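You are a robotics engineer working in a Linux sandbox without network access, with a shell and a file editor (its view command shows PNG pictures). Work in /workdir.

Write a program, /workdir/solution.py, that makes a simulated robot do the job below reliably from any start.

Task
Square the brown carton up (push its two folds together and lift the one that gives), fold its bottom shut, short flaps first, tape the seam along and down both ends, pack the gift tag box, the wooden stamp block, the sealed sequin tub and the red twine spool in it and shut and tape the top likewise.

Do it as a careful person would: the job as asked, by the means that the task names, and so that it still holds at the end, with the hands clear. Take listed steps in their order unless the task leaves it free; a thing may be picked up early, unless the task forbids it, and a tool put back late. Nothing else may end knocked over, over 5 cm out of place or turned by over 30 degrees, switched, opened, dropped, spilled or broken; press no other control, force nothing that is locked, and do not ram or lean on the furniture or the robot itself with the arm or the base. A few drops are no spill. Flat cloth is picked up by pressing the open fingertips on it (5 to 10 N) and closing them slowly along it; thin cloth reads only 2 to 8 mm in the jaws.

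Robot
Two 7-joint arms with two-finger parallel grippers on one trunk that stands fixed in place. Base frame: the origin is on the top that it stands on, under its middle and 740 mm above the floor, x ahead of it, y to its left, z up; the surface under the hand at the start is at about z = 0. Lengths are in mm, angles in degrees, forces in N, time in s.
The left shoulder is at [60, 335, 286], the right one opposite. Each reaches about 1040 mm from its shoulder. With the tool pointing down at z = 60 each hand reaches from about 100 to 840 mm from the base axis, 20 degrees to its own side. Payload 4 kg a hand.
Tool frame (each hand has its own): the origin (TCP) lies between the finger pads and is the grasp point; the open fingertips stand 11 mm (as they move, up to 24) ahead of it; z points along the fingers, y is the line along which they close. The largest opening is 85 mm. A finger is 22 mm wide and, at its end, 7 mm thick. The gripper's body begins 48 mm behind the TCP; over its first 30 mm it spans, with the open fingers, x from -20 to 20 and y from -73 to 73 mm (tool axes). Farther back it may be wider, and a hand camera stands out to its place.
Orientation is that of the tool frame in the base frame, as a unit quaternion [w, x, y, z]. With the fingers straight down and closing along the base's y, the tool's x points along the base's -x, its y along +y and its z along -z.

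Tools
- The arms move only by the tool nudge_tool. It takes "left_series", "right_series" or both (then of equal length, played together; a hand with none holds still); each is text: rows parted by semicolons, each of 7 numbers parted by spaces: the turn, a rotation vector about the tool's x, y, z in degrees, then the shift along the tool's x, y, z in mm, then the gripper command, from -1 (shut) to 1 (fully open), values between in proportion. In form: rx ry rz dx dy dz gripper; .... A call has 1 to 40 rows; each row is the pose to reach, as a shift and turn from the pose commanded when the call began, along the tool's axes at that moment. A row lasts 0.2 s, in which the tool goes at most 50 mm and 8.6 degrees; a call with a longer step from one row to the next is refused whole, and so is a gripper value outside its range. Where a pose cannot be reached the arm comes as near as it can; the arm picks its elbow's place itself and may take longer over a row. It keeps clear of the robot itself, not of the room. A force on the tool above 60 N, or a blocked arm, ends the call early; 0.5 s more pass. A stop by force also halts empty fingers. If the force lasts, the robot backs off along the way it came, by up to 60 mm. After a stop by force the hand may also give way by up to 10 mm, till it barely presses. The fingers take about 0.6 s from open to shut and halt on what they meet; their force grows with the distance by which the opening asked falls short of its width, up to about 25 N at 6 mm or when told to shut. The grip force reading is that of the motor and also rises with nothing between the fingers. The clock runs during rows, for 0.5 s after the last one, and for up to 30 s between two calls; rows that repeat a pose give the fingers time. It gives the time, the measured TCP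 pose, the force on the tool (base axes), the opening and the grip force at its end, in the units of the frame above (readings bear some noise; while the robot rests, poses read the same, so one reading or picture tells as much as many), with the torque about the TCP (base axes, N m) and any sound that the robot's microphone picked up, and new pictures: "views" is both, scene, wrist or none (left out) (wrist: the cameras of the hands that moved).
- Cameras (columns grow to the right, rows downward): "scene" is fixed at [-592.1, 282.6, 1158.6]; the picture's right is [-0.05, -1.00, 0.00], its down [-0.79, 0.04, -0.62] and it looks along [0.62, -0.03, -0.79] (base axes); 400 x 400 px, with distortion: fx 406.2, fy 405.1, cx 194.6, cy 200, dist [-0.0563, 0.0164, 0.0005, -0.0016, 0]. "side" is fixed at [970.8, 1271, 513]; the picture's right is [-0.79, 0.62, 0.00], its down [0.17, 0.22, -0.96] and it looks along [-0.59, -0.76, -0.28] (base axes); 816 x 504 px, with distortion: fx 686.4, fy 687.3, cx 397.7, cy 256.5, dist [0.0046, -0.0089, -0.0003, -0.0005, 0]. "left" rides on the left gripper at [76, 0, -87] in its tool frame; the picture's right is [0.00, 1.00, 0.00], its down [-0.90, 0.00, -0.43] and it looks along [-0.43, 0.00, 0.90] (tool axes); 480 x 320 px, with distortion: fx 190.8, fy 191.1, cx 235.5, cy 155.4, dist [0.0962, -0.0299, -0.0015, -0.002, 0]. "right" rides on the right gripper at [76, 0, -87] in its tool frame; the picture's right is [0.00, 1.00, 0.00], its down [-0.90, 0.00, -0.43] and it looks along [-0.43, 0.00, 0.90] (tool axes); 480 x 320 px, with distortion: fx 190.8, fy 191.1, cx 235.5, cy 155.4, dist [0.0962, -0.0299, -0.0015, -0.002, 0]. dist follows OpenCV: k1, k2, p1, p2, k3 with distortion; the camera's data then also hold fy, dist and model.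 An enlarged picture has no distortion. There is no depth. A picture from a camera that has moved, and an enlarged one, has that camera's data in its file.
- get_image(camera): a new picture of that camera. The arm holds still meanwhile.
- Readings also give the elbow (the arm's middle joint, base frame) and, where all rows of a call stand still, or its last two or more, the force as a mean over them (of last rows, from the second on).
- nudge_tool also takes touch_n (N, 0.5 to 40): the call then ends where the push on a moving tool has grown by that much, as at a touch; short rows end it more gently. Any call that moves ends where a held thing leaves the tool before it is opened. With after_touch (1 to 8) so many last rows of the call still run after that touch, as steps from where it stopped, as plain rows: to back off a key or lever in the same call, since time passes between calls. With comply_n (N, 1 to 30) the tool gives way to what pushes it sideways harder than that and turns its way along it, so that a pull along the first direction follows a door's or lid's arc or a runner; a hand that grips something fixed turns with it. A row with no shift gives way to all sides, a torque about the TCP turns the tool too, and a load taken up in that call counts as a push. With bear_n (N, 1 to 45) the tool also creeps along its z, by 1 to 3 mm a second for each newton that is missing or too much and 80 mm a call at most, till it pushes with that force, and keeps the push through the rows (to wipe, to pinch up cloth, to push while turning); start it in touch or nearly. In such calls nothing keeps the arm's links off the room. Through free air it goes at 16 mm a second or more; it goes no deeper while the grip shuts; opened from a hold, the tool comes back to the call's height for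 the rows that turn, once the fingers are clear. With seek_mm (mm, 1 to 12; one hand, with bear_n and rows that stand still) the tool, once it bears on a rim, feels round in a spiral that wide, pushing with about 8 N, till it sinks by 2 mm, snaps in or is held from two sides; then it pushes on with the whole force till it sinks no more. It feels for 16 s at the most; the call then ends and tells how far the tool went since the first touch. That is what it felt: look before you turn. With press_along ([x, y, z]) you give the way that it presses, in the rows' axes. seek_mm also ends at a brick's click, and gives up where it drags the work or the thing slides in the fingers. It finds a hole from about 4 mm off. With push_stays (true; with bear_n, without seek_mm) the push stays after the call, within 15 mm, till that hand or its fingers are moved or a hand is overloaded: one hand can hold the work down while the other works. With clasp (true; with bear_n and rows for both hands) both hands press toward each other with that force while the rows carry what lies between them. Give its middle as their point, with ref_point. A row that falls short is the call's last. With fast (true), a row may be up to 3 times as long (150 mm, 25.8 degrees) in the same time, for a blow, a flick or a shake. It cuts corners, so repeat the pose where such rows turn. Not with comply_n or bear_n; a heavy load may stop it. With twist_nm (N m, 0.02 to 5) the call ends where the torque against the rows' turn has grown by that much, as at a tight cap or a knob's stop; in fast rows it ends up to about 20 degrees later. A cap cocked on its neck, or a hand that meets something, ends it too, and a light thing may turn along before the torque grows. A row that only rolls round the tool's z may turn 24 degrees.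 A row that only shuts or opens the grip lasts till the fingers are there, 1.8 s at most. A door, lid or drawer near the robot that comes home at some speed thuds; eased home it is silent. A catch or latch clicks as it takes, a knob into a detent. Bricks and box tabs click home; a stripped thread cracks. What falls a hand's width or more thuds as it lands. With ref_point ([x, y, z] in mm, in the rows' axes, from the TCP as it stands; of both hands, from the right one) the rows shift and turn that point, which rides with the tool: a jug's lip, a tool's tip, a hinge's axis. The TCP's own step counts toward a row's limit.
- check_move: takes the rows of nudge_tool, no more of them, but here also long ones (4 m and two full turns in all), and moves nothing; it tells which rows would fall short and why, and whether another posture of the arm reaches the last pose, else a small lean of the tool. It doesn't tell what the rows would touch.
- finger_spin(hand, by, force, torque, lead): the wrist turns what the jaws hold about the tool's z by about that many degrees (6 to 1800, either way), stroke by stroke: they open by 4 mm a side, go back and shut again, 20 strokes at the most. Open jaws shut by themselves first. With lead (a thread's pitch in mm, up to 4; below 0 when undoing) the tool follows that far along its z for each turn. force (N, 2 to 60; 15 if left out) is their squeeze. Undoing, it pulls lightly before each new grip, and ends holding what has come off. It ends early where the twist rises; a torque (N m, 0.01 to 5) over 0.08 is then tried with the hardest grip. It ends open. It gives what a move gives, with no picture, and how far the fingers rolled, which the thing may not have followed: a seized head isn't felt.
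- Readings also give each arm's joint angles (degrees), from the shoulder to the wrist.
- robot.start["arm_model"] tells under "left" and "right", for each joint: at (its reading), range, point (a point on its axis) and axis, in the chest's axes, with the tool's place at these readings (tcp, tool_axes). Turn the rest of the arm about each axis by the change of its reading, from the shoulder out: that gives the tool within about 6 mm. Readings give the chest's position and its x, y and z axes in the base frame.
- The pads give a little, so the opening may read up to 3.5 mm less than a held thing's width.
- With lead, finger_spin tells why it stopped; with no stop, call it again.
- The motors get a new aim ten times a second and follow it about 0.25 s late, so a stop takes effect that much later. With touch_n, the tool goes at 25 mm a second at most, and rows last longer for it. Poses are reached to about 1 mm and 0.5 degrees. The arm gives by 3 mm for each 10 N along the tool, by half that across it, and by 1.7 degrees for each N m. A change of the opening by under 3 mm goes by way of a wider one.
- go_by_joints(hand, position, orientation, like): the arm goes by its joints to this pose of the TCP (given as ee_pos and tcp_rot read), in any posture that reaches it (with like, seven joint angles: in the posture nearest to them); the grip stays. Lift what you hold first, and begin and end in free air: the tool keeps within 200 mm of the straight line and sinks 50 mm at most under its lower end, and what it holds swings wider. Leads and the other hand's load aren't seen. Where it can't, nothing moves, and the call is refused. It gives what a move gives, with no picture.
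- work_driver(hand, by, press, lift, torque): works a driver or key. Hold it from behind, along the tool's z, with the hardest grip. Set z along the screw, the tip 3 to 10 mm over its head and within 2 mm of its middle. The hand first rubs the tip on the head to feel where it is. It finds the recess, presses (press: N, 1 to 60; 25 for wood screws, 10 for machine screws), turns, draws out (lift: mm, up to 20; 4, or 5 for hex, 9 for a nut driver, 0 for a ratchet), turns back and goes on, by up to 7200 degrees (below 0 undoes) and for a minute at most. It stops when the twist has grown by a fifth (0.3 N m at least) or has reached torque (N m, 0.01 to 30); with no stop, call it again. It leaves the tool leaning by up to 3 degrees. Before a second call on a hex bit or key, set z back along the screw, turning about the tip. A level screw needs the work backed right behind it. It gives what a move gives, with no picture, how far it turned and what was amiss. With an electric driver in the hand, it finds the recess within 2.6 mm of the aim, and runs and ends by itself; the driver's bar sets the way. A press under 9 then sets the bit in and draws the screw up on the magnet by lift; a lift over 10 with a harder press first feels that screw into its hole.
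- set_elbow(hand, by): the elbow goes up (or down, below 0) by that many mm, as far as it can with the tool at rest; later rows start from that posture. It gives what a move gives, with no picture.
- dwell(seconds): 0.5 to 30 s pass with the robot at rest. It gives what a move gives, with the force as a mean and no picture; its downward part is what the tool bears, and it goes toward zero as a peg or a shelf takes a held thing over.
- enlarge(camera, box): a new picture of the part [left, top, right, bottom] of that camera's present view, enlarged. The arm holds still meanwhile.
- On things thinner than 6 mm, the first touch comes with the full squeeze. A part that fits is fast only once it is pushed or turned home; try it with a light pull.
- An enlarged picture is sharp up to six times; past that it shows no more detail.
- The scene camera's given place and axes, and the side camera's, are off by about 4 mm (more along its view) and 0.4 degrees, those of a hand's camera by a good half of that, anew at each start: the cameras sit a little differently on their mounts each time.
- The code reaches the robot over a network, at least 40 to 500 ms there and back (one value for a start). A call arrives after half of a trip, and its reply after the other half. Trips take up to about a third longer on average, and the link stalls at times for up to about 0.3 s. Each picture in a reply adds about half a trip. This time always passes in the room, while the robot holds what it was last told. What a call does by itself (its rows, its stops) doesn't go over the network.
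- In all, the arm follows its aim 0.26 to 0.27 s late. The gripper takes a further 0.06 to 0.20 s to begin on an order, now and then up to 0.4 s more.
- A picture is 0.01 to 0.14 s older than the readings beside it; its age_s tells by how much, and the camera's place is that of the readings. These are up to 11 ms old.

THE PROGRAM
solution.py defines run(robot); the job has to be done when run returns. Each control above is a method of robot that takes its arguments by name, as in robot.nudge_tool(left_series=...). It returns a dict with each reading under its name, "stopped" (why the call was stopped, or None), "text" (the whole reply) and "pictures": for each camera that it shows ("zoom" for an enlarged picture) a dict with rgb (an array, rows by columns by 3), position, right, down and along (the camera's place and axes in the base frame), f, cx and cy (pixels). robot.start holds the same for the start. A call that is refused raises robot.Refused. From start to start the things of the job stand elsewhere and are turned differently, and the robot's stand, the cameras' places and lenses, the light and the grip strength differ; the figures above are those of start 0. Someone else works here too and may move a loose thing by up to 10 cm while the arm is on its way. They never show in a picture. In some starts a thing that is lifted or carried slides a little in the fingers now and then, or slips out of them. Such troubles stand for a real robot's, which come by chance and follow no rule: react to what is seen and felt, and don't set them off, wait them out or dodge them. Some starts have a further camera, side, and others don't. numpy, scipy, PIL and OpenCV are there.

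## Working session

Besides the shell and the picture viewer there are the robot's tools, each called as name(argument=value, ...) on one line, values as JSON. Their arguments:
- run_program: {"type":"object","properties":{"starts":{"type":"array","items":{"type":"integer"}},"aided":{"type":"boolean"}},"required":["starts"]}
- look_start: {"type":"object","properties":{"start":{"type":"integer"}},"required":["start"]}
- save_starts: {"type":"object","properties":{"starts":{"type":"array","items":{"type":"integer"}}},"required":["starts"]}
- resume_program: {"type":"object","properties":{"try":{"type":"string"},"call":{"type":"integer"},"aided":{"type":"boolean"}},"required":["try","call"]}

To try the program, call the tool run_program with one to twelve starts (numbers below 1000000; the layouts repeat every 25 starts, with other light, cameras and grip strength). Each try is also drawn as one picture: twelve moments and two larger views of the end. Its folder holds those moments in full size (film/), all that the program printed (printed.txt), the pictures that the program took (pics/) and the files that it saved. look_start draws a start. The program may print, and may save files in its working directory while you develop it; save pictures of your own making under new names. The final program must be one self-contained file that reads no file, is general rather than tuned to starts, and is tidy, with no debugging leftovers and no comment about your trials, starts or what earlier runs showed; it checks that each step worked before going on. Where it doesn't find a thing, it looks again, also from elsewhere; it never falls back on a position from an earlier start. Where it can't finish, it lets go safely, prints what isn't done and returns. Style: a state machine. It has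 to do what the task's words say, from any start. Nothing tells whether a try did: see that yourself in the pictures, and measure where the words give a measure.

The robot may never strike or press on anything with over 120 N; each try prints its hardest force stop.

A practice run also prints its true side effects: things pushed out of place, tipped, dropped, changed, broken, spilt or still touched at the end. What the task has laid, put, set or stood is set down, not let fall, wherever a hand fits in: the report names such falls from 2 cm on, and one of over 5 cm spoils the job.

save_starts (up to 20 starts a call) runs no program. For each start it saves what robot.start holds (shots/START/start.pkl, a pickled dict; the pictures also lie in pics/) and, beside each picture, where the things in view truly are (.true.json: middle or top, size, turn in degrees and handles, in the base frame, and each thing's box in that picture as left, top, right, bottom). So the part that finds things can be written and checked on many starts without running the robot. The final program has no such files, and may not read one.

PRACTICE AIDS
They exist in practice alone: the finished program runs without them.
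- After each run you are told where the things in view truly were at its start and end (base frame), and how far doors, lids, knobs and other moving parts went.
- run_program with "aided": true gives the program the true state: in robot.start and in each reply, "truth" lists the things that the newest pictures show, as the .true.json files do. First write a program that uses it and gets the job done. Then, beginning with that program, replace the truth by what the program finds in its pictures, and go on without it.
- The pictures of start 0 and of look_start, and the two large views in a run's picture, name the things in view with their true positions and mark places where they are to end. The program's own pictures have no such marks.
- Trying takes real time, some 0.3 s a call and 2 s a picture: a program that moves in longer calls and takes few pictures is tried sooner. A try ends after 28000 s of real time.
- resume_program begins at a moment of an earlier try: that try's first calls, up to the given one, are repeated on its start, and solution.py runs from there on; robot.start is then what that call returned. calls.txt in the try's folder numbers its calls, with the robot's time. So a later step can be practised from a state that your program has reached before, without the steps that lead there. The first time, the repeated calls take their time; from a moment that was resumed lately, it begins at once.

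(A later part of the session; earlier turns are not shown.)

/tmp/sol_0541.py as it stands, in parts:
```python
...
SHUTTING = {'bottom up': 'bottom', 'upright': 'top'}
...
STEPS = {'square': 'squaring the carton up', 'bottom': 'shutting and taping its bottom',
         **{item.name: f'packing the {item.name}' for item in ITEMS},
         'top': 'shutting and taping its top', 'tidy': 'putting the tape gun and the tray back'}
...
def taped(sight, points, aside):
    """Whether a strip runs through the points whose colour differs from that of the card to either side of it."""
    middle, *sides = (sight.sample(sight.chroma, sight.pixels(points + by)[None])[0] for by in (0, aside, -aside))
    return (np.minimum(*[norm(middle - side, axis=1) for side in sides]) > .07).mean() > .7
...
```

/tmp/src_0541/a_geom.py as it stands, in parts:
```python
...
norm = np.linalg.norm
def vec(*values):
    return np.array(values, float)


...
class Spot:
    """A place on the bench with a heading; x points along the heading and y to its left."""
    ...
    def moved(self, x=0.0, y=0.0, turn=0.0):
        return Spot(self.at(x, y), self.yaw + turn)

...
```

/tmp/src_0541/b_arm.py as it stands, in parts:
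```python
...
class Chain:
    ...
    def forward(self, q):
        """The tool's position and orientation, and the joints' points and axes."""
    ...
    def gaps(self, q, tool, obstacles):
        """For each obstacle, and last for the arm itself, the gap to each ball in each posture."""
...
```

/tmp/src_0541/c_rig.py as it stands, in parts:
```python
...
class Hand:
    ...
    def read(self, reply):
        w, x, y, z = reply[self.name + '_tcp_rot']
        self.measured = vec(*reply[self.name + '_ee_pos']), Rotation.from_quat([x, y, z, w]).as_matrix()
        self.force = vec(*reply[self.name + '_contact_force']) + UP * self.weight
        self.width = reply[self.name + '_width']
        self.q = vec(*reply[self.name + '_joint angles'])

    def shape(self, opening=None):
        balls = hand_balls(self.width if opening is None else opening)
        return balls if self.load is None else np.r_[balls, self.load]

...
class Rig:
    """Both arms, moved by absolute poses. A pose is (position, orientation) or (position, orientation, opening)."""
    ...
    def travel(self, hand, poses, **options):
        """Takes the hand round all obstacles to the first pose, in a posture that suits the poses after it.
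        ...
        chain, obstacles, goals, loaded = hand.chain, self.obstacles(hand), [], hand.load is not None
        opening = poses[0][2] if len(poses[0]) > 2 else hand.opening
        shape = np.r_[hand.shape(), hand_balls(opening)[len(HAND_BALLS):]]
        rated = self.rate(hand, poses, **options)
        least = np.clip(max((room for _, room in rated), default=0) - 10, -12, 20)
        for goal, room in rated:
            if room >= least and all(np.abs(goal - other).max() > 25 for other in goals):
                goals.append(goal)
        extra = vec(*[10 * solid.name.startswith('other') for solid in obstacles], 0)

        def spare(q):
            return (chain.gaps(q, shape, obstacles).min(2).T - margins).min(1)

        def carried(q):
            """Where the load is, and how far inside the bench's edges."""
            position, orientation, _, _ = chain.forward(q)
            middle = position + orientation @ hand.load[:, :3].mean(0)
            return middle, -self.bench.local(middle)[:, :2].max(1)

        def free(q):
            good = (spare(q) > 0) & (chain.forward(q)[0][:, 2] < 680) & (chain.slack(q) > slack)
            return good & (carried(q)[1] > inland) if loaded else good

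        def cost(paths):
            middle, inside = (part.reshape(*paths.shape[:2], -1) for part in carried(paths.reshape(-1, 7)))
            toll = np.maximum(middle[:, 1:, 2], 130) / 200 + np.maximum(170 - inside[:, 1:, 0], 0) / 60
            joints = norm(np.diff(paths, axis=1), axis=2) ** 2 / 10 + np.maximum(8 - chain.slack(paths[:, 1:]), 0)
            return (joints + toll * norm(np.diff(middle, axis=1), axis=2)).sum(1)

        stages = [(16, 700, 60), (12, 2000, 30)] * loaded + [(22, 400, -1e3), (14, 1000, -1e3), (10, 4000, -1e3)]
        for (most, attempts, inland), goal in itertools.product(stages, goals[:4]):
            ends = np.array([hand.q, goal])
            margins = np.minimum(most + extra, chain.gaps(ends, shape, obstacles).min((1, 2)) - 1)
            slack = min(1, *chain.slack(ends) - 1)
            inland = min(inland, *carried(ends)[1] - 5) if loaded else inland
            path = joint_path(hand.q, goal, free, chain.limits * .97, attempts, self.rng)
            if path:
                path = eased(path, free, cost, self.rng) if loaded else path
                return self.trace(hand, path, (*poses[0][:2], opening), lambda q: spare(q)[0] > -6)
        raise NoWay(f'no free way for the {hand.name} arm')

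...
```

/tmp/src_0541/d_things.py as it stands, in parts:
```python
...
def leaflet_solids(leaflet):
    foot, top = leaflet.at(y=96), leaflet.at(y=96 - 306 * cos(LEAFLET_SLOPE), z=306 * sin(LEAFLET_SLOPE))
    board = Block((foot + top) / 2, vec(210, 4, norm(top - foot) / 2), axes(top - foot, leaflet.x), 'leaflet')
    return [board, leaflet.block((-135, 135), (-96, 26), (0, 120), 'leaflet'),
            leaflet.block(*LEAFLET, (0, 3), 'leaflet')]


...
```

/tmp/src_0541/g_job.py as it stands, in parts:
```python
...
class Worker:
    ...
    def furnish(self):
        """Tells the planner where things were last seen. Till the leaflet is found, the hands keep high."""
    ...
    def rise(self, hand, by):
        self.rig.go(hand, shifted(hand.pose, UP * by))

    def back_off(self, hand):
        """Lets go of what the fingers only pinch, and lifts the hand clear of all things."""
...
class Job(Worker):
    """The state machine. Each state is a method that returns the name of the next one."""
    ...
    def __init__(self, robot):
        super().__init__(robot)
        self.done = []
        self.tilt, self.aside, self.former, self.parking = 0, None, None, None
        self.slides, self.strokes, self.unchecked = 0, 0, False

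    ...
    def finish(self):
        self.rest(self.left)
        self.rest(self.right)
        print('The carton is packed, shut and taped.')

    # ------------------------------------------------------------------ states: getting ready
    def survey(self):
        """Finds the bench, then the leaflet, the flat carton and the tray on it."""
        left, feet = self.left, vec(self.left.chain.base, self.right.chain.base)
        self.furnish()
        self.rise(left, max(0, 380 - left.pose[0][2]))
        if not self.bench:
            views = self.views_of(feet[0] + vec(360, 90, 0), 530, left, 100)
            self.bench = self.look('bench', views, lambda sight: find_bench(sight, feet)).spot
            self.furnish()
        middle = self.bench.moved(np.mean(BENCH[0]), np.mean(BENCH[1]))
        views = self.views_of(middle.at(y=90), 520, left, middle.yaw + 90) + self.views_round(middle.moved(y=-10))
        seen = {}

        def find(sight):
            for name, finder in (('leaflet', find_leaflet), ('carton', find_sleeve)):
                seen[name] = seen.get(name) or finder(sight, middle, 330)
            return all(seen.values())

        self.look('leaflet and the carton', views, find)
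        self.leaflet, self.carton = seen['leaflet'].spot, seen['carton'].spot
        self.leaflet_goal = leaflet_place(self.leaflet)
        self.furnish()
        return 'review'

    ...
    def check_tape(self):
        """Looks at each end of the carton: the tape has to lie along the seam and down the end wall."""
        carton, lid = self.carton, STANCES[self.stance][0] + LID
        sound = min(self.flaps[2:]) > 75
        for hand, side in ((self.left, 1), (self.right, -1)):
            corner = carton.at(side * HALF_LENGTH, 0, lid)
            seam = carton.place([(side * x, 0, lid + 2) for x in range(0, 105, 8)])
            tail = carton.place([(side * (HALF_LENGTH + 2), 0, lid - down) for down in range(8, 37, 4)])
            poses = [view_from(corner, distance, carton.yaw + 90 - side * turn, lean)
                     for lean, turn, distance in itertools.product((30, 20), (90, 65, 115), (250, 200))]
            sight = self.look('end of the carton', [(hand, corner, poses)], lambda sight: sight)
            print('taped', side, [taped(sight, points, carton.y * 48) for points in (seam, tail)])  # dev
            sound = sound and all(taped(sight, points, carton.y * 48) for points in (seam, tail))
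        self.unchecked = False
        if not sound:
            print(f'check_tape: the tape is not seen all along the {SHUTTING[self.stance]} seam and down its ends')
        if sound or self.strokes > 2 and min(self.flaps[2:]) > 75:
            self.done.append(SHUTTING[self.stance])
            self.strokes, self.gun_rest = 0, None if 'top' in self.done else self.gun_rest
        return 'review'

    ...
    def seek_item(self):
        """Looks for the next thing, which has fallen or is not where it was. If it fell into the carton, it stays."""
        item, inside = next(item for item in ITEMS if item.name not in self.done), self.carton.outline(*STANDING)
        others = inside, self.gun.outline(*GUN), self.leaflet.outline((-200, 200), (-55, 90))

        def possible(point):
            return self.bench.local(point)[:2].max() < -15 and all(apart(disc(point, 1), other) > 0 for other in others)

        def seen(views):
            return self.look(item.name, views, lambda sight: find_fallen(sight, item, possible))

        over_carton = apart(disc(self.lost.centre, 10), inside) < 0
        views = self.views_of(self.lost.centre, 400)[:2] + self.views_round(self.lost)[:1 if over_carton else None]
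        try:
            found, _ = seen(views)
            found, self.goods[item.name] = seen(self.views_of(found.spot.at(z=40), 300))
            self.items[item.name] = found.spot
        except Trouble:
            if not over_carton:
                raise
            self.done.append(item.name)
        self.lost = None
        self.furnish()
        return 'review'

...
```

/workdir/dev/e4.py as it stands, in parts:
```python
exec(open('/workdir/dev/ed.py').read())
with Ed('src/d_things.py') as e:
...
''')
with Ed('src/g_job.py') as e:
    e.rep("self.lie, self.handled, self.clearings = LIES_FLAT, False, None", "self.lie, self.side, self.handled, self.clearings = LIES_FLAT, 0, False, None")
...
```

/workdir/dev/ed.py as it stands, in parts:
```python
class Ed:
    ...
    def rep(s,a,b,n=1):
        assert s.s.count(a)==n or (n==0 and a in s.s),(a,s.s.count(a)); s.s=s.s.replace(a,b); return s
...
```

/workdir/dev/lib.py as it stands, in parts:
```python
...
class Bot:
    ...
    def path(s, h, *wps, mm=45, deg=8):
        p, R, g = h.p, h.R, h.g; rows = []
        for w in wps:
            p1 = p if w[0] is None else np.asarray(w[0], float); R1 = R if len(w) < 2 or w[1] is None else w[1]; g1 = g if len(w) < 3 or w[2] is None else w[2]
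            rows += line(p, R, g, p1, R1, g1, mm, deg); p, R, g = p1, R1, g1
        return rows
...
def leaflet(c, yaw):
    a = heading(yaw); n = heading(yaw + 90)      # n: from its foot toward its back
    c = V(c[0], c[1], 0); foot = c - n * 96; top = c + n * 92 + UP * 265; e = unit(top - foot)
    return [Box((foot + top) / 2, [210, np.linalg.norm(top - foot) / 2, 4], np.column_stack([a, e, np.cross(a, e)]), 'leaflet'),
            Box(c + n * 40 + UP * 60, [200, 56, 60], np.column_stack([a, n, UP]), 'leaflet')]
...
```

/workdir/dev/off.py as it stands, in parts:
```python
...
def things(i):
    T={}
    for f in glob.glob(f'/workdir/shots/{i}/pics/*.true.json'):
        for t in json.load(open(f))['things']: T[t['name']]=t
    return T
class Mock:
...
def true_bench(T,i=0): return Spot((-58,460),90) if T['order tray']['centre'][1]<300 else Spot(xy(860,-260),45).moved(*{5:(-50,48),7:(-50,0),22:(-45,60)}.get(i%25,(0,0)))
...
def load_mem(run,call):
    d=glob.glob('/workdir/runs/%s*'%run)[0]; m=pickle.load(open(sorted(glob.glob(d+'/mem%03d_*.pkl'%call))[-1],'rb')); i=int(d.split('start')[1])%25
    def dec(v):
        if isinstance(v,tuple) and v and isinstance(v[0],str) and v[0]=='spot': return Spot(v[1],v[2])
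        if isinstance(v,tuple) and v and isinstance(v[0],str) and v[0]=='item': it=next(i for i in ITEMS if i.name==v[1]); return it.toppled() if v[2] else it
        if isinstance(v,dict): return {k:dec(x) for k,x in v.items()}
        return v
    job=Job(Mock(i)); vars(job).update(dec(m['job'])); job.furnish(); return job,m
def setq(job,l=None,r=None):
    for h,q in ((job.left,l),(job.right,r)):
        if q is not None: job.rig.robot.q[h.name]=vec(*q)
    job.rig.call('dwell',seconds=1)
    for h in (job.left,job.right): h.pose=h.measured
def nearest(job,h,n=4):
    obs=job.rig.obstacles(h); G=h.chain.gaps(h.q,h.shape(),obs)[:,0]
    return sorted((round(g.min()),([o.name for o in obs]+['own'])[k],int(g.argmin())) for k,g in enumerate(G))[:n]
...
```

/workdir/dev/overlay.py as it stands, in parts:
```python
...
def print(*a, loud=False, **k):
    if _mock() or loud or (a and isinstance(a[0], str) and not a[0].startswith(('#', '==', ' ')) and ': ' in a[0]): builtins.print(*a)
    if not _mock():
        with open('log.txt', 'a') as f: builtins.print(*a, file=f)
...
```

```bash
cd /workdir && cat > solution.py <<'EOF'
def run(robot):
    s = robot.start
    print(s['t'], s['right_ee_pos'], s['right_tcp_rot'], s['right_joint angles'], s['right_contact_force'], s['left_ee_pos'], s['left_joint angles'])
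EOF
grep -n "def leaflet_solids" -A10 src/*.py; grep -n "^LEAFLET\|^def leaflet_model" -A6 src/*.py | head -40; sed -n '1,18p' runs/087_start302/log.txt | cut -c1-200
```

```text
src/d_things.py:111:def leaflet_solids(leaflet):
src/d_things.py-112-    foot, top = leaflet.at(y=96), leaflet.at(y=96 - 306 * cos(LEAFLET_SLOPE), z=306 * sin(LEAFLET_SLOPE))
src/d_things.py-113-    board = Block((foot + top) / 2, vec(210, 4, norm(top - foot) / 2), axes(top - foot, leaflet.x), 'leaflet')
src/d_things.py-114-    return [board, leaflet.block((-135, 135), (-96, 26), (0, 120), 'leaflet'),
src/d_things.py-115-            leaflet.block(*LEAFLET, (0, 3), 'leaflet')]
src/d_things.py-116-
src/d_things.py-117-
src/d_things.py-118-def carton_solids(carton, stance):
src/d_things.py-119-    _, ys, top = STANCES[stance]
src/d_things.py-120-    return [carton.block((-HALF_LENGTH - 3, HALF_LENGTH + 3), ys, (0, top), 'carton')]
src/d_things.py-121-
src/d_things.py:6:LEAFLET, LEAFLET_SLOPE = ((-210, 210), (-96, 96)), 60
src/d_things.py-7-TRAY = (-100, 100), (-140, 140)
src/d_things.py-8-TRAY_RIM, TRAY_FLOOR = 10, 4
src/d_things.py-9-FLAT = (-260, 110), (-125.5, 125.5)     # from the middle of the wall that stays on the bench
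src/d_things.py-10-LONG_WALL, SHORT_WALL, FLAP = 220, 150, 75
src/d_things.py-11-HALF_LENGTH, HALF_WIDTH = 112, 77       # from the carton's middle to the hinges of its flaps
src/d_things.py-12-SHORT_HINGE, LONG_HINGE, LID = 48, 52, 52   # heights over the middle of the walls
--
src/e_vision.py:222:def leaflet_model():
src/e_vision.py-223-    """The drawings on the leaflet's board."""
src/e_vision.py-224-    def carton(low, high):
src/e_vision.py-225-        return (-45, high), (-15, high + 21), (45, high), (45, low), (15, low - 22), (-45, low)
src/e_vision.py-226-
src/e_vision.py-227-    rows = ([((-44, 238), (40, 205), (40, 146), (-44, 178)), carton(169, 241), carton(181, 241), carton(185, 240)],
src/e_vision.py-228-            [carton(48, 97), carton(57, 87), carton(57, 87), ((-44, 97), (46, 97), (46, 32), (-44, 32))])
== survey at call 0, t 0 cpu 1
#1 t2 n l [733.4 -65.3 380.3] F [-1.  -0.6 -0.3] w85 [  -9   24   35   66  -13   94 -139]  
#2 t5 n l [623.4 -41.6 426.3] F [-0.7  0.7  0. ] w85 [ -6   9  19  75  -3  96 -75]  
    seen bench  [ 860.7 -258.9] yaw 44.9  share 0.44 n 51 
#4 t14 n l [324.3  57.2 430.9] F [-0.1  0.4  1.1] w85 [21 -8 -9 91 -2 97 81]  
#5 t16 g l [324.1  58.1 429.7] F [0.1 0.4 0.2] w85 [47 -8 11 91  1 97 76]  
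#6 t20 n l [220.8 -10.  417.6] F [-0.5 -0.2  0. ] w85 [ 75 -18   8 100   3  97 158]  
#7 t21 g l [220.3  -9.8 418. ] F [ 0.1 -0.4  1.4] w85 [ 81 -18  12 100   4  97 156]  
== review at call 8, t 21 cpu 12
== seek_gun at call 8, t 21 cpu 12
#9 t33 n l [ -29.6 -201.8  408. ] F [ 0.   0.  -0.3] w85 [104  -7 -31  94   0  84 149]  
#10 t35 g l [ -30.3 -201.9  409.5] F [0.1 0.4 0.1] w85 [129  -6 -10  94   3  85 145]  
#11 t39 n l [-142.1 -206.3  273.9] F [-0.8  0.6  0.4] w85 [136  19   2  90  -5  75  62]  
#12 t41 g l [-141.6 -206.6  275.7] F [-0.4 -0.2 -0.2] w85 [152  20  26  90 -12  76  70]  
#13 t42 n l [-172.2 -183.1  290.9] F [ 0.4 -0.5  0.4] w85 [153  21  28  86 -10  76  56]  
#14 t43 g l [-172.7 -183.8  291.4] F [-0.1 -1.1 -0.5] w85 [155  21  31  85 -11  76  56]  
    seen tape gun  [-165.8 -121.2] yaw -66.4  share 0.87 n 90 err [ 4.2 -1.8 -0.4]
== review at call 15, t 43 cpu 14
```

resume_program(try="085_start302", call=39)

```text
start 302: the program ran to its end; ended at 112 s after 0 calls; force stops 0; side effects: order tray was pushed out of place; picture: runs/092_start302/film.png
truly, at the start (base frame, mm): brown carton middle [161.0, 190.0, 2.0], turned -144.0 degrees; gift tag box middle [467.0, 375.0, 20.0], turned -161.0 degrees; brown carton inside top [135.0, 226.0, 79.0], turned -144.0 degrees; wooden stamp block middle [465.0, 550.0, 16.0], turned -168.0 degrees; sealed sequin tub middle [377.0, 521.0, 29.0], turned -164.0 degrees; red twine spool middle [435.0, 454.0, 34.0], turned 16.0 degrees; carton leaflet middle [357.0, -53.0, 133.0], turned -116.0 degrees; order tray middle [443.0, 461.0, 5.0], turned -164.0 degrees
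truly, at the end (base frame, mm): brown carton middle [161.0, 190.0, 2.0], turned -144.0 degrees; gift tag box middle [632.0, 317.0, 20.0], turned -162.0 degrees; brown carton inside top [135.0, 226.0, 79.0], turned -144.0 degrees; wooden stamp block middle [632.0, 493.0, 16.0], turned -169.0 degrees; sealed sequin tub middle [543.0, 463.0, 29.0], turned -165.0 degrees; red twine spool middle [602.0, 396.0, 34.0], turned 15.0 degrees; carton leaflet middle [357.0, -53.0, 133.0], turned -116.0 degrees; brown carton back bottom flap middle [-13.0, 174.0, 11.0], turned to 0.0 degrees (shut 90.0, open 0.0); brown carton back wall middle [40.0, 102.0, 11.0], turned to 178.0 degrees (shut 90.0, open 0.0); teal tape gun middle [-150.0, -106.0, 29.0], turned -66.0 degrees
truly, parts that move: brown carton back wall turns from 90 (shut) to 0 (open) degrees: 178 at the start, 178 to 178 on the way, 178 at the end; brown carton left wall turns from 90 (shut) to 0 (open) degrees: 2 at the start, 2 to 2 on the way, 2 at the end; brown carton front bottom flap turns from 90 (shut) to 0 (open) degrees: 0 at the start, 0 to 0 on the way, 0 at the end; brown carton left bottom flap turns from 90 (shut) to 0 (open) degrees: 0 at the start, 0 to 0 on the way, 0 at the end; brown carton back bottom flap turns from 90 (shut) to 0 (open) degrees: 0 at the start, 0 to 0 on the way, 0 at the end; brown carton front top flap turns from 90 (shut) to 0 (open) degrees: 0 at the start, 0 to 0 on the way, 0 at the end; brown carton left top flap turns from 90 (shut) to 0 (open) degrees: 0 at the start, 0 to 0 on the way, 0 at the end; brown carton back top flap turns from 90 (shut) to 0 (open) degrees: 0 at the start, 0 to 0 on the way, 0 at the end
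112.1 [364.0, -257.6, 244.5] [0.001, -0.001, 1.0, 0.0] [-104.5, -37.3, -78.3, 112.3, -37.2, 79.1, -142.7] [0.1, 0.2, 0.3] [-139.6, 108.3, 391.1] [33.8, -59.2, -52.3, 98.5, -22.9, 87.0, -154.6]
```

```bash
cd /workdir && cp /tmp/sol_0541.py solution.py; python3 - <<'EOF'
from PIL import Image
import glob
a=Image.open('runs/092_start302/film.png').crop((0,600,1280,1000)); b=Image.open('runs/091_start302/film.png').crop((0,600,1280,1000))
W=Image.new('RGB',(1280,800)); W.paste(a,(0,0)); W.paste(b,(0,400)); W.save('dev/m.png')
EOF
```

```text
(no output)
```

View /workdir/dev/m.png

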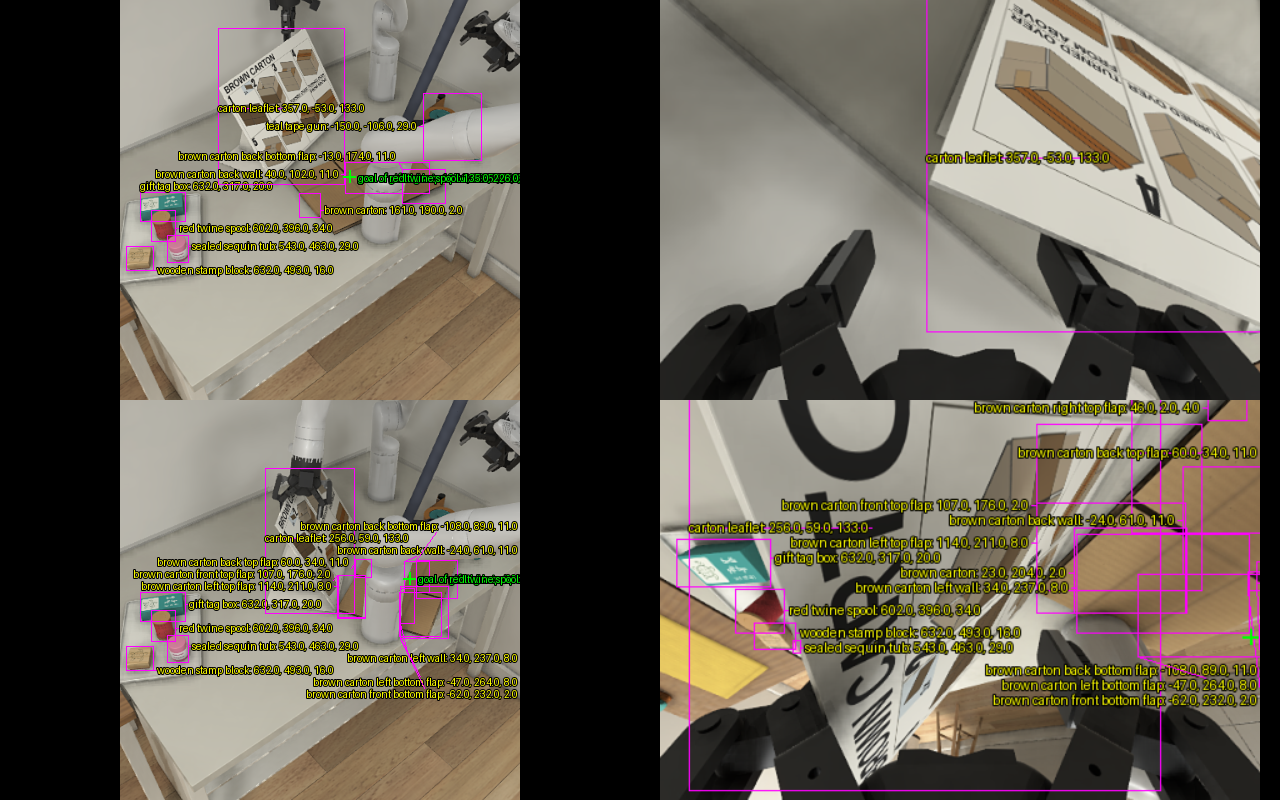

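```bash
cd /workdir && cat dev/off.py; grep -n "def joint_path" -A48 src/b_arm.py; grep -n "HAND_BALLS =" -B1 -A22 src/b_arm.py; grep -n "def gaps" -A22 src/b_arm.py; ls shots | wc -l; ls runs/087_start302 | tr '\n' ' '
```

```text
import sys, glob, json, pickle, time
for _f in sorted(glob.glob('/workdir/src/[a-z]_*.py')): exec(compile(open(_f).read(), _f, 'exec'))
np.set_printoptions(precision=1, suppress=True, linewidth=170)
def xy(u,v,z=0): return vec((u+v)/2**.5,(u-v)/2**.5,z)
def uv(p): return vec((p[0]+p[1])/2**.5,(p[0]-p[1])/2**.5,p[2])
def start(i): return pickle.load(open(f'/workdir/shots/{i}/start.pkl','rb'))
def things(i):
    T={}
    for f in glob.glob(f'/workdir/shots/{i}/pics/*.true.json'):
        for t in json.load(open(f))['things']: T[t['name']]=t
    return T
class Mock:
    class Refused(Exception): pass
    def __init__(s, i):
        s.start=start(i); s.start['truth']=list(things(i).values()); s.ch={n:Chain(s.start,n) for n in('left','right')}
        s.q={n:vec(*s.start[n+'_joint angles']) for n in s.ch}; s.w={n:85. for n in s.ch}; s.t=0; s.mock=True; s.calls=0
    def reply(s,**k):
        r=dict(t=s.t,stopped=None,text='',pictures={}); r.update(k); s.calls+=1
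        for n in s.ch:
            p,R,P,A=s.ch[n].forward(s.q[n]); x,y,z,w=Rotation.from_matrix(R[0]).as_quat()
            r.update({n+'_ee_pos':p[0].tolist(),n+'_tcp_rot':[w,x,y,z],n+'_contact_force':[0,0,0],n+'_ft_torque':[0,0,0],n+'_width':s.w[n],n+'_finger_force':0,n+'_joint angles':s.q[n].tolist()})
        return r
    def nudge_tool(s,**k):
        text=''
        for n in s.ch:
            if n+'_series' in k:
                p0,R0=[x[0] for x in s.ch[n].forward(s.q[n])[:2]]; rows=k[n+'_series'].split(';')
                for row in rows:
                    v=np.array(row.split(),float)
                    q,ok=s.ch[n].follow((p0+R0@v[3:6],R0@Rotation.from_rotvec(np.radians(v[:3])).as_matrix()),s.q[n],14); s.q[n]=q[0]; s.w[n]=(v[6]+1)*42.5
                    if not ok[0] or s.ch[n].slack(q)[0]<-3: text='short by 20 mm and 0 degrees '+n+str(np.round(q[0]))
        s.t+=.2*len(rows)+.7
        if text: print(text)
        return s.reply(text=text)
    def go_by_joints(s,hand,position,orientation,like=None):
        w,x,y,z=orientation; s.q[hand]=s.ch[hand].follow((vec(*position),Rotation.from_quat([x,y,z,w]).as_matrix()),vec(*like),12)[0][0]; s.t+=2
        return s.reply()
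    def set_elbow(s,hand,by):
        ch=s.ch[hand]; p,R,P,A=ch.forward(s.q[hand]); pose=(p[0],R[0]); z=P[0,3,2]+by
        for _ in range(60):
            _,_,P,A=ch.forward(s.q[hand]); J=np.c_[np.cross(A[0],pose[0]-P[0])/300,A[0]].T; n=np.linalg.svd(J)[2][-1]*2
            c=[ch.follow(pose,s.q[hand]+k*n,3)[0][0] for k in (1,-1,0)]; s.q[hand]=min(c,key=lambda q:abs(ch.forward(q)[2][0,3,2]-z)+1e3*(ch.slack(q)<0))
        return s.reply()
    def dwell(s,seconds): s.t+=seconds; return s.reply()
    def get_image(s,camera): return s.reply(pictures={camera:s.start['pictures'][camera]})
    def enlarge(s,camera,box): return s.reply(pictures={'zoom':s.start['pictures'][camera]})
def true_bench(T,i=0): return Spot((-58,460),90) if T['order tray']['centre'][1]<300 else Spot(xy(860,-260),45).moved(*{5:(-50,48),7:(-50,0),22:(-45,60)}.get(i%25,(0,0)))
def mock_rig(i):
    rig=Rig(Mock(i)); T=things(i); t=T['carton leaflet']
    rig.scenery={'room':room_solids(true_bench(T)),'leaflet':leaflet_solids(Spot(t['centre'],t['yaw']+180))}
    return rig
def why(rig,hand,poses,ignoring=(),shape=None,like=None,later=()):
    r=rig.rate(hand,poses,ignoring,shape,like,later)
    if not r: return 'none'
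    q,room=max(r,key=lambda x:x[1]); q0=q; ch=hand.chain; obs=rig.obstacles(hand,('bench',*ignoring))+list(later); worst=(1e9,)
    if shape is None: shape=hand.shape(max((p[2] for p in poses if len(p)>2),default=None))
    tr=track(poses)
    for k,p in enumerate(tr):
        q,_=ch.follow(p,q,5); G=ch.gaps(q,shape,obs)[:,0]; o,b=np.unravel_index(G.argmin(),G.shape)
        worst=min(worst,(G.min(),([x.name for x in obs]+['own'])[o]+' ball %d step %d/%d'%(b,k,len(tr))))
        j=np.minimum(q-ch.limits[:,0],ch.limits[:,1]-q)[0]*[1,1,1,4,1,1,1]; worst=min(worst,(j.min()*2.5,'joint %d step %d/%d'%(j.argmin()+1,k,len(tr))))
    return '%.0f %s %s'%(room,worst[1],np.round(q0).astype(int))
def load_mem(run,call):
    d=glob.glob('/workdir/runs/%s*'%run)[0]; m=pickle.load(open(sorted(glob.glob(d+'/mem%03d_*.pkl'%call))[-1],'rb')); i=int(d.split('start')[1])%25
    def dec(v):
        if isinstance(v,tuple) and v and isinstance(v[0],str) and v[0]=='spot': return Spot(v[1],v[2])
        if isinstance(v,tuple) and v and isinstance(v[0],str) and v[0]=='item': it=next(i for i in ITEMS if i.name==v[1]); return it.toppled() if v[2] else it
        if isinstance(v,dict): return {k:dec(x) for k,x in v.items()}
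        return v
    job=Job(Mock(i)); vars(job).update(dec(m['job'])); job.furnish(); return job,m
def setq(job,l=None,r=None):
    for h,q in ((job.left,l),(job.right,r)):
        if q is not None: job.rig.robot.q[h.name]=vec(*q)
    job.rig.call('dwell',seconds=1)
    for h in (job.left,job.right): h.pose=h.measured
def nearest(job,h,n=4):
    obs=job.rig.obstacles(h); G=h.chain.gaps(h.q,h.shape(),obs)[:,0]
    return sorted((round(g.min()),([o.name for o in obs]+['own'])[k],int(g.argmin())) for k,g in enumerate(G))[:n]
def lastq(run,call):
    q={}
    for l in open(glob.glob('/workdir/runs/%s/log.txt'%run)[0]):
        m=re.match(r'#(\d+) t\d+ . ([lr]) .* w\d+ \[([^\]]*)\]',l)
        if m and int(m[1])<=call: q[m[2]]=vec(*map(float,m[3].split()))
    return q.get('l'),q.get('r')
146:def joint_path(first, last, free, limits, attempts, rng):
147-    """Postures joined by free straight moves that lead from first to last, or None."""
148-    def free_share(a, b):
149-        count = int(np.abs(b - a).max() / 3) + 1
150-        shares = np.arange(1, count + 1) / count
151-        good = free(a + (b - a) * shares[:, None])
152-        return 1.0 if good.all() else max(0.0, shares[good.argmin()] - 2 / count)
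153-
154-    def grow(tree, toward, most):
155-        nearest = int(norm(np.array([node for node, _ in tree]) - toward, axis=1).argmin())
156-        node = tree[nearest][0]
157-        toward = node + (toward - node) * min(1, most / max(norm(toward - node), 1e-9))
158-        share = free_share(node, toward)
159-        if share > 0:
160-            tree.append((node + (toward - node) * share, nearest))
161-        return share
162-
163-    def back_to_root(tree):
164-        index, nodes = len(tree) - 1, []
165-        while index >= 0:
166-            node, index = tree[index]
167-            nodes.append(node)
168-        return nodes
169-
170-    def shortened(path):
171-        for _ in range(60):
172-            i, j = sorted(rng.choice(len(path) - 1, 2, replace=False))
173-            a, b = (path[k] + (path[k + 1] - path[k]) * rng.uniform() for k in (i, j))
174-            if rng.uniform() < .5:
175-                if free_share(a, b) == 1:
176-                    path = path[:i + 1] + [a, b] + path[j + 1:]
177-            else:
178-                middle = path[j] / 2 + (path[j - 1] + path[j + 1]) / 4
179-                if free_share(path[j - 1], middle) == 1 and free_share(middle, path[j + 1]) == 1:
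180-                    path[j] = middle
181-        kept = [0]
182-        while kept[-1] < len(path) - 1:
183-            i = kept[-1]
184-            kept.append(next(j for j in range(len(path) - 1, i, -1) if j == i + 1 or free_share(path[i], path[j]) == 1))
185-        return [path[i] for i in kept]
186-
187-    if free_share(first, last) == 1:
188-        return [first, last]
189-    trees = [(first, -1)], [(last, -1)]
190-    for attempt in range(attempts):
191-        near_line = np.clip(first + (last - first) * rng.uniform() + rng.normal(0, 30, 7), *limits.T)
192-        sample = rng.uniform(*limits.T) if attempt % 8 < 2 else near_line
193-        one, other = trees[attempt % 2], trees[1 - attempt % 2]
194-        if grow(one, sample, 60) > 0 and grow(other, one[-1][0], 1e3) == 1:
13-# Balls that wrap a hand without its fingers: x, y, z in the tool frame, radius.
14:HAND_BALLS = vec([0, 0, -140, 42], [0, 0, -100, 40], [0, 0, -70, 24], [76, 0, -92, 24], [45, 0, -110, 18],
15-                 [-42, 0, -100, 22], [58, 30, -160, 22], [58, -30, -160, 22])
16-HAND_CAMERA = vec(76, 0, -87)
17-OPEN, SHUT = 85.0, 0.0
18-EMPTY = 8                               # fingers that shut further than this have lost their load
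19-GIVE = vec(.65, .65, .3)                # how far a hand that points down gives, in mm for each N
20-TRUNK = [Rod([-12, 0, 110], [-159, 0, 729], 24, 'mast'), Rod([-159, 0, 760], [-120, 0, 870], 75, 'head'),
21-         Block(vec(-15, 0, 105), vec(92, 28, 20), np.eye(3), 'bracket'), Rod([0, 0, 0], [0, 0, 50], 48, 'foot')]
22-
23-
24-def tip_reach(opening):
25-    """How far the fingertips stand ahead of the TCP."""
26-    return 24 - 13 * (opening / OPEN) ** 2
27-
28-
29-def hand_balls(opening):
30-    half, tip = opening / 2, tip_reach(opening)
31-    finger = [(half + 4, tip - 9, 9), (half + 6, tip - 28, 12), (half * .7 + 20, tip - 55, 20),
32-              (half * .4 + 28, -80, 22)]
33-    return np.r_[HAND_BALLS, [[0, side * y, z, radius] for side in (1, -1) for y, z, radius in finger]]
34-
35-
36-def hand_room(pose, opening, solids):
130:    def gaps(self, q, tool, obstacles):
131-        """For each obstacle, and last for the arm itself, the gap to each ball in each posture."""
132-        centres, radii = self.balls(q, tool)
133-        gaps = np.full((len(obstacles) + 1, *centres.shape[:2]), 1e3)
134-        for gap, obstacle in zip(gaps, obstacles):
135-            gap[:, obstacle.meets] = obstacle.distance(centres[:, obstacle.meets]) - radii[obstacle.meets]
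136-        own = gaps[-1]
137-        own[:, WRIST:] = self.pedestal.distance(centres[:, WRIST:]) - radii[WRIST:]
138-        to_upper_arm = (norm(centres[:, 18:, None] - centres[:, None, :7], axis=-1) - radii[:7]).min(-1)
139-        own[:, 18:] = np.minimum(own[:, 18:], to_upper_arm - radii[18:])
140-        return gaps
141-
142-    def clearance(self, q, tool, obstacles):
143-        return self.gaps(q, tool, obstacles).min((0, 2))
144-
145-
146-def joint_path(first, last, free, limits, attempts, rng):
147-    """Postures joined by free straight moves that lead from first to last, or None."""
148-    def free_share(a, b):
149-        count = int(np.abs(b - a).max() / 3) + 1
150-        shares = np.arange(1, count + 1) / count
151-        good = free(a + (b - a) * shares[:, None])
152-        return 1.0 if good.all() else max(0.0, shares[good.argmin()] - 2 / count)
30
calls.txt film film.png log.txt mem000_survey.pkl mem008_review.pkl mem008_seek_gun.pkl mem015_clear_tray.pkl mem015_review.pkl mem030_clear_tray.pkl mem032_place_flat.pkl mem048_place_flat.pkl mem059_place_flat.pkl mem062_square_up.pkl pics printed.txt s063_end.png solution.py start.pkl w003_survey.pkl w008_survey.pkl w015_seek_gun.pkl w022_clear_tray.pkl w032_clear_tray.pkl w039_place_flat.pkl w052_place_flat.pkl w062_place_flat.pkl 
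```

```bash
cd /workdir && cat > dev/x20.py <<'EOF'
exec(open('/workdir/dev/off.py').read())
import os
print('start gaps of right / left hand to the leaflet')
for i in sorted(int(d) for d in os.listdir('/workdir/shots') if d.isdigit()):
    T=things(i)
    if 'carton leaflet' not in T: print(i,'no leaflet'); continue
    t=T['carton leaflet']; out=[]
    rig=Rig(Mock(i)); S=leaflet_solids(Spot(t['centre'],t['yaw']+180))
    job,m=None,None
    for h in (rig.right,rig.left): out.append(round(h.chain.gaps(h.q,h.shape(),S)[:-1].min()))
    print(i,out,np.round(rig.right.pose[0]),end=' | ')
job,m=load_mem('087_start302',32)
print(); print(job.leaflet.centre, job.leaflet.yaw, things(2)['carton leaflet']['centre'], things(2)['carton leaflet']['yaw'])
setq(job,[33.8,-59.2,-52.3,98.5,-22.9,87.0,-154.6],[-104.5,-37.3,-78.3,112.3,-37.2,79.1,-142.7]); print(nearest(job,job.right))
setq(job,None,[-74.8,-40.9,-105.5,95.1,-54.5,64.9,-100.3]); print(nearest(job,job.right))
EOF
timeout 200 python3 dev/x20.py
```

```text
start gaps of right / left hand to the leaflet
0 [71, 371] [ 364. -258.  244.] | 1 [53, 380] [ 364. -258.  245.] | 2 [2, 304] [ 364. -258.  244.] | 3 [87, 352] [ 364. -258.  244.] | 4 [80, 316] [ 364. -258.  244.] | 5 [49, 369] [ 364. -258.  244.] | 6 [96, 271] [ 440. -135.  338.] | 7 [84, 360] [ 364. -258.  244.] | 8 [127, 257] [ 364. -258.  244.] | 9 [87, 401] [ 364. -258.  244.] | 10 [103, 303] [ 364. -258.  244.] | 11 [65, 427] [ 364. -258.  244.] | 12 [87, 391] [ 364. -258.  244.] | 13 [87, 353] [ 364. -258.  244.] | 14 [41, 333] [ 364. -258.  244.] | 15 [87, 390] [ 364. -258.  244.] | 16 [65, 273] [ 364. -258.  244.] | 17 [87, 395] [ 364. -258.  244.] | 18 [57, 301] [ 364. -258.  244.] | 19 [87, 387] [ 364. -258.  244.] | 20 [87, 397] [ 364. -258.  244.] | 21 [87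, 351] [ 364. -258.  244.] | 22 [19, 274] [ 364. -258.  244.] | 23 [41, 122] [ 439. -138.  319.] | 24 [64, 416] [ 364. -258.  244.] | 25 [71, 415] [ 364. -258.  244.] | 26 [53, 384] [ 364. -258.  244.] | 31 [72, 310] [ 442. -126.  299.] | 50 [71, 432] [ 364. -258.  244.] | 56 [167, 221] [368. -77. 349.] | 
[357.4 -54.7   0. ] 64.48387646441716 [357.0, -53.0, 133.0] -116.0
[(0, 'leaflet', 29), (25, 'wall', 34), (88, 'shelf', 12), (113, 'leaflet', 28)]
[(19, 'mast', 9), (94, 'head', 10), (122, 'leaflet', 32), (141, 'leaflet', 32)]
```

```bash
cd /workdir && grep -n "^STEPS" -A5 src/*.py && cat > dev/x21.py <<'EOF'
exec(open('/workdir/dev/off.py').read())
job,m=load_mem('087_start302',32); rig=job.rig; S=rig.scenery['leaflet']
true=leaflet_solids(Spot((357,-53),64))
job.carton=Spot((161,190),36).moved(0); 
log=open('/workdir/runs/087_start302/log.txt').read()
goal=(vec(188.7,-30.4,128.9),)
setq(job,[33.8,-59.2,-52.3,98.5,-22.9,87.0,-154.6],[-82,-37,-153,93,-19,55,-74]); goal=(*job.right.measured,85.)
paths=[]
def trace(hand,path,g,safe): paths.append(np.concatenate([np.linspace(a,b,int(np.abs(b-a).max()*2)+2) for a,b in zip(path,path[1:])]))
rig.trace=trace
for lift in (0,1):
    out=[]; t=time.time()
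    for k in range(10):
        setq(job,None,[-104.5,-37.3,-78.3,112.3,-37.2,79.1,-142.7]); rig.rng=np.random.default_rng(k)
        if lift: job.back_off(job.right)
        z=job.right.pose[0][2]
        rig.travel(job.right,[goal],ignoring=('carton',)); P=paths[-1]; h=job.right
        g=h.chain.gaps(P,h.shape(),true)[:-1].min((0,2)); far=norm(h.chain.forward(P)[0]-h.pose[0],axis=1)>80
        out.append((round(g.min()),round(g[far].min())))
    print('lift',lift,'z',round(z),out,round(time.time()-t,1),'s')
EOF
echo OLD; timeout 250 python3 dev/x21.py
python3 - <<'EOF'
exec(open('/workdir/dev/ed.py').read())
with Ed('src/c_rig.py') as e:
    e.rep("""        extra = vec(*[10 * solid.name.startswith('other') for solid in obstacles], 0)

        def spare(q):
            return (chain.gaps(q, shape, obstacles).min(2).T - margins).min(1)
""","""        extra = vec(*[10 * solid.name.startswith('other') for solid in obstacles], 0)
        shaky = vec(*[solid.name == 'leaflet' for solid in obstacles], 0)

        def spare(q):
            \"\"\"Room beyond the margins. They are as small as the ends need; from the leaflet, only near the ends.\"\"\"
            growth = norm(q[:, None] - ends, axis=2)[..., None] * shaky * (most - 10) / 12
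            margins = np.minimum(most + extra, (end_gaps - 1 + growth).min(1))
            return (chain.gaps(q, shape, obstacles).min(2).T - margins).min(1)
""")
    e.rep("""            margins = np.minimum(most + extra, chain.gaps(ends, shape, obstacles).min((1, 2)) - 1)
            slack = min(1, *chain.slack(ends) - 1)
""","""            end_gaps, slack = chain.gaps(ends, shape, obstacles).min(2).T, min(1, *chain.slack(ends) - 1)
""")
EOF
grep -n "def follow" -A16 src/b_arm.py; grep -n "def eased" -A18 src/b_arm.py; echo NEW; timeout 250 python3 dev/x21.py
```

```text
src/d_things.py:98:STEPS = {'square': 'squaring the carton up', 'bottom': 'shutting and taping its bottom',
src/d_things.py-99-         **{item.name: f'packing the {item.name}' for item in ITEMS},
src/d_things.py-100-         'top': 'shutting and taping its top', 'tidy': 'putting the tape gun and the tray back'}
src/d_things.py-101-
src/d_things.py-102-
src/d_things.py-103-def room_solids(bench):
OLD
lift 0 z 244 [(-2, -2), (1, 1), (0, 0), (-2, -2), (-6, -6), (2, 5), (-1, -1), (1, 1), (2, 3), (0, 0)] 3.6 s
lift 1 z 344 [(21, 21), (24, 24), (23, 23), (23, 23), (25, 25), (19, 19), (21, 21), (26, 26), (21, 21), (22, 22)] 2.5 s
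78:    def follow(self, pose, q, rounds):
79-        """The postures that reach the pose with the least change, as rows do, and whether each got there."""
80-        q = np.atleast_2d(q).copy()
81-        for _ in range(rounds):
82-            position, orientation, points, joint_axes = self.forward(q)
83-            turn = Rotation.from_matrix(pose[1] @ orientation.transpose(0, 2, 1)).as_rotvec()
84-            error = np.c_[(pose[0] - position) / 300, turn]
85-            there = np.abs(error).max(1) < 3e-3
86-            if there.all():
87-                break
88-            rates = np.concatenate([np.cross(joint_axes, position[:, None] - points) / 300, joint_axes], 2)
89-            weights = np.linalg.solve(rates.transpose(0, 2, 1) @ rates + 1e-3 * np.eye(6), error[..., None])
90-            change = np.degrees(rates @ weights)[..., 0]
91-            q += change * 30 / np.maximum(np.abs(change).max(1, keepdims=True), 30)
92-        return q, there
93-
94-    def slack(self, q):
199:def eased(path, free, cost, rng):
200-    """The path, bent a stretch at a time to wherever it stays free and costs less."""
201-    way = np.r_[0, np.cumsum(norm(np.diff(path, axis=0), axis=1))]
202-    shares = np.linspace(0, 1, int(way[-1] / 5) + 3)
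203-    path = np.column_stack([np.interp(shares * way[-1], way, joint) for joint in np.transpose(path)])
204-    for _ in range(150):
205-        first, last = np.sort(rng.uniform(-.3, 1.3, 2).clip(0, 1))
206-        bump = np.sin(np.pi * ((shares - first) / (last - first + 1e-6)).clip(0, 1))
207-        bends = rng.normal(size=(16, 1, 7)) * (last - first) * rng.uniform(2, 25) * bump[:, None]
208-        bends[0] = 0
209-        bent = path + bends
210-        for number in cost(bent).argsort()[:3]:
211-            if number == 0 or free(bent[number, bump > 1e-3]).all():
212-                path = bent[number]
213-                break
214-    return list(path)
215-
216-
NEW
lift 0 z 244 [(2, 17), (2, 17), (2, 14), (2, 13), (2, 13), (2, 22), (2, 18), (2, 15), (2, 15), (2, 22)] 14.3 s
lift 1 z 344 [(21, 21), (24, 24), (23, 23), (23, 23), (25, 25), (19, 19), (21, 21), (26, 26), (21, 21), (22, 22)] 2.5 s
```

```bash
cd /workdir && cat > dev/x22.py <<'EOF'
exec(open('/workdir/dev/off.py').read())
import os
for i in sorted(int(d) for d in os.listdir('/workdir/shots') if d.isdigit()):
    T=things(i); job=Job(Mock(i)); t=T['carton leaflet']
    job.bench=true_bench(T,i); job.leaflet=Spot(t['centre'],t['yaw']+180); job.furnish(); h=job.right
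    a=nearest(job,h,2); worst=1e9
    for z in np.linspace(h.pose[0][2],max(330,h.pose[0][2]),8)[1:]:
        job.rise(h,z-h.pose[0][2]); worst=min(worst,nearest(job,h,1)[0][0])
    print(i,[x[:2] for x in a],'worst',worst,[x[:2] for x in nearest(job,h,3)])
EOF
timeout 250 python3 dev/x22.py
```

```text
0 [(25, 'wall'), (57, 'shelf')] worst 25 [(25, 'wall'), (32, 'shelf'), (102, 'leaflet')]
1 [(25, 'wall'), (53, 'leaflet')] worst 25 [(26, 'wall'), (32, 'shelf'), (87, 'leaflet')]
2 [(2, 'leaflet'), (25, 'wall')] worst 6 [(25, 'wall'), (32, 'shelf'), (56, 'leaflet')]
3 [(25, 'wall'), (87, 'leaflet')] worst 26 [(26, 'wall'), (43, 'shelf'), (115, 'leaflet')]
4 [(25, 'wall'), (57, 'shelf')] worst 25 [(26, 'wall'), (32, 'shelf'), (119, 'leaflet')]
5 [(-13, 'wall'), (49, 'leaflet')] worst -12 [(-11, 'wall'), (69, 'shelf'), (70, 'mast')]
6 [(41, 'shelf'), (96, 'leaflet')] worst 41 [(41, 'shelf'), (96, 'leaflet'), (208, 'leaflet')]
7 [(25, 'wall'), (84, 'leaflet')] worst 25 [(26, 'wall'), (44, 'shelf'), (91, 'leaflet')]
8 [(25, 'wall'), (111, 'shelf')] worst 25 [(26, 'wall'), (46, 'shelf'), (138, 'own')]
9 [(25, 'wall'), (87, 'leaflet')] worst 25 [(26, 'wall'), (43, 'shelf'), (115, 'leaflet')]
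10 [(25, 'wall'), (83, 'shelf')] worst 25 [(26, 'wall'), (40, 'shelf'), (109, 'leaflet')]
11 [(26, 'wall'), (65, 'leaflet')] worst 26 [(26, 'wall'), (43, 'shelf'), (96, 'leaflet')]
12 [(25, 'wall'), (57, 'shelf')] worst 25 [(26, 'wall'), (32, 'shelf'), (116, 'leaflet')]
13 [(26, 'wall'), (87, 'leaflet')] worst 26 [(26, 'wall'), (48, 'shelf'), (115, 'leaflet')]
14 [(25, 'wall'), (41, 'leaflet')] worst 25 [(26, 'wall'), (42, 'shelf'), (77, 'leaflet')]
15 [(25, 'wall'), (87, 'leaflet')] worst 25 [(26, 'wall'), (42, 'shelf'), (116, 'leaflet')]
16 [(25, 'wall'), (65, 'leaflet')] worst 25 [(26, 'wall'), (43, 'shelf'), (103, 'leaflet')]
17 [(25, 'wall'), (87, 'leaflet')] worst 25 [(26, 'wall'), (47, 'shelf'), (115, 'leaflet')]
18 [(25, 'wall'), (57, 'leaflet')] worst 25 [(26, 'wall'), (42, 'shelf'), (90, 'leaflet')]
19 [(26, 'wall'), (87, 'leaflet')] worst 26 [(26, 'wall'), (42, 'shelf'), (115, 'leaflet')]
20 [(25, 'wall'), (57, 'shelf')] worst 25 [(26, 'wall'), (32, 'shelf'), (116, 'leaflet')]
21 [(26, 'wall'), (87, 'leaflet')] worst 26 [(26, 'wall'), (43, 'shelf'), (115, 'leaflet')]
22 [(-25, 'wall'), (19, 'leaflet')] worst -25 [(-23, 'wall'), (67, 'mast'), (72, 'shelf')]
23 [(41, 'leaflet'), (61, 'shelf')] worst 43 [(50, 'shelf'), (52, 'leaflet'), (194, 'other hand')]
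24 [(25, 'wall'), (64, 'leaflet')] worst 25 [(26, 'wall'), (42, 'shelf'), (95, 'leaflet')]
25 [(25, 'wall'), (71, 'leaflet')] worst 25 [(26, 'wall'), (41, 'shelf'), (102, 'leaflet')]
26 [(25, 'wall'), (53, 'leaflet')] worst 25 [(26, 'wall'), (43, 'shelf'), (87, 'leaflet')]
31 [(72, 'leaflet'), (81, 'shelf')] worst 49 [(49, 'shelf'), (89, 'leaflet'), (199, 'leaflet')]
50 [(25, 'wall'), (57, 'shelf')] worst 25 [(26, 'wall'), (32, 'shelf'), (102, 'leaflet')]
56 [(69, 'shelf'), (167, 'leaflet')] worst 69 [(69, 'shelf'), (167, 'leaflet'), (171, 'other hand')]
```

```bash
cd /workdir && python3 - <<'EOF'
exec(open('/workdir/dev/ed.py').read())
with Ed('src/g_job.py') as e:
    e.rep("""        self.rise(left, max(0, 380 - left.pose[0][2]))
""","""        for hand, height in ((left, 380), (self.right, 330)):
            self.rise(hand, max(0, height - hand.pose[0][2]))
""")
    e.rep("""        \"\"\"Finds the bench, then the leaflet, the flat carton and the tray on it.\"\"\"
""","""        \"\"\"Lifts both hands above all things, and finds the bench, then the leaflet and the flat carton on it.\"\"\"
""")
    e.rep("""        self.done = []
        self.tilt""","""        self.done, self.unsure = [], []
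        self.tilt""")
    e.rep("""        print('The carton is packed, shut and taped.')
""","""        if self.unsure:
            print('Carried out, but not seen to have worked:', '; '.join(STEPS[step] for step in self.unsure))
        else:
            print('The carton is packed, shut and taped.')
""")
    e.rep("""            self.done.append(SHUTTING[self.stance])
""","""            self.done.append(SHUTTING[self.stance])
            self.unsure += [SHUTTING[self.stance]] * (not sound)
""")
    e.rep("""                raise
            self.done.append(item.name)
""","""                raise
            self.done.append(item.name)
            self.unsure.append(item.name)
""")
EOF
python3 dev/build.py final && awk 'length>120' solution.py | wc -l && diff /tmp/sol_0541.py solution.py; python3 -m py_compile solution.py; cp solution.py /tmp/sol_0640.py; cp -r src /tmp/src_0640
```

```text
0
629a630
>         shaky = vec(*[solid.name == 'leaflet' for solid in obstacles], 0)
631a633,635
>             """Room beyond the margins. They are as small as the ends need; from the leaflet, only near the ends."""
>             growth = norm(q[:, None] - ends, axis=2)[..., None] * shaky * (most - 10) / 12
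>             margins = np.minimum(most + extra, (end_gaps - 1 + growth).min(1))
653,654c657
<             margins = np.minimum(most + extra, chain.gaps(ends, shape, obstacles).min((1, 2)) - 1)
<             slack = min(1, *chain.slack(ends) - 1)
---
>             end_gaps, slack = chain.gaps(ends, shape, obstacles).min(2).T, min(1, *chain.slack(ends) - 1)
1960c1963
<         self.done = []
---
>         self.done, self.unsure = [], []
2052c2055,2058
<         print('The carton is packed, shut and taped.')
---
>         if self.unsure:
>             print('Carried out, but not seen to have worked:', '; '.join(STEPS[step] for step in self.unsure))
>         else:
>             print('The carton is packed, shut and taped.')
2057c2063
<         """Finds the bench, then the leaflet, the flat carton and the tray on it."""
---
>         """Lifts both hands above all things, and finds the bench, then the leaflet and the flat carton on it."""
2060c2066,2067
<         self.rise(left, max(0, 380 - left.pose[0][2]))
---
>         for hand, height in ((left, 380), (self.right, 330)):
>             self.rise(hand, max(0, height - hand.pose[0][2]))
2406a2414
>             self.unsure += [SHUTTING[self.stance]] * (not sound)
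2432a2441
>             self.unsure.append(item.name)
```

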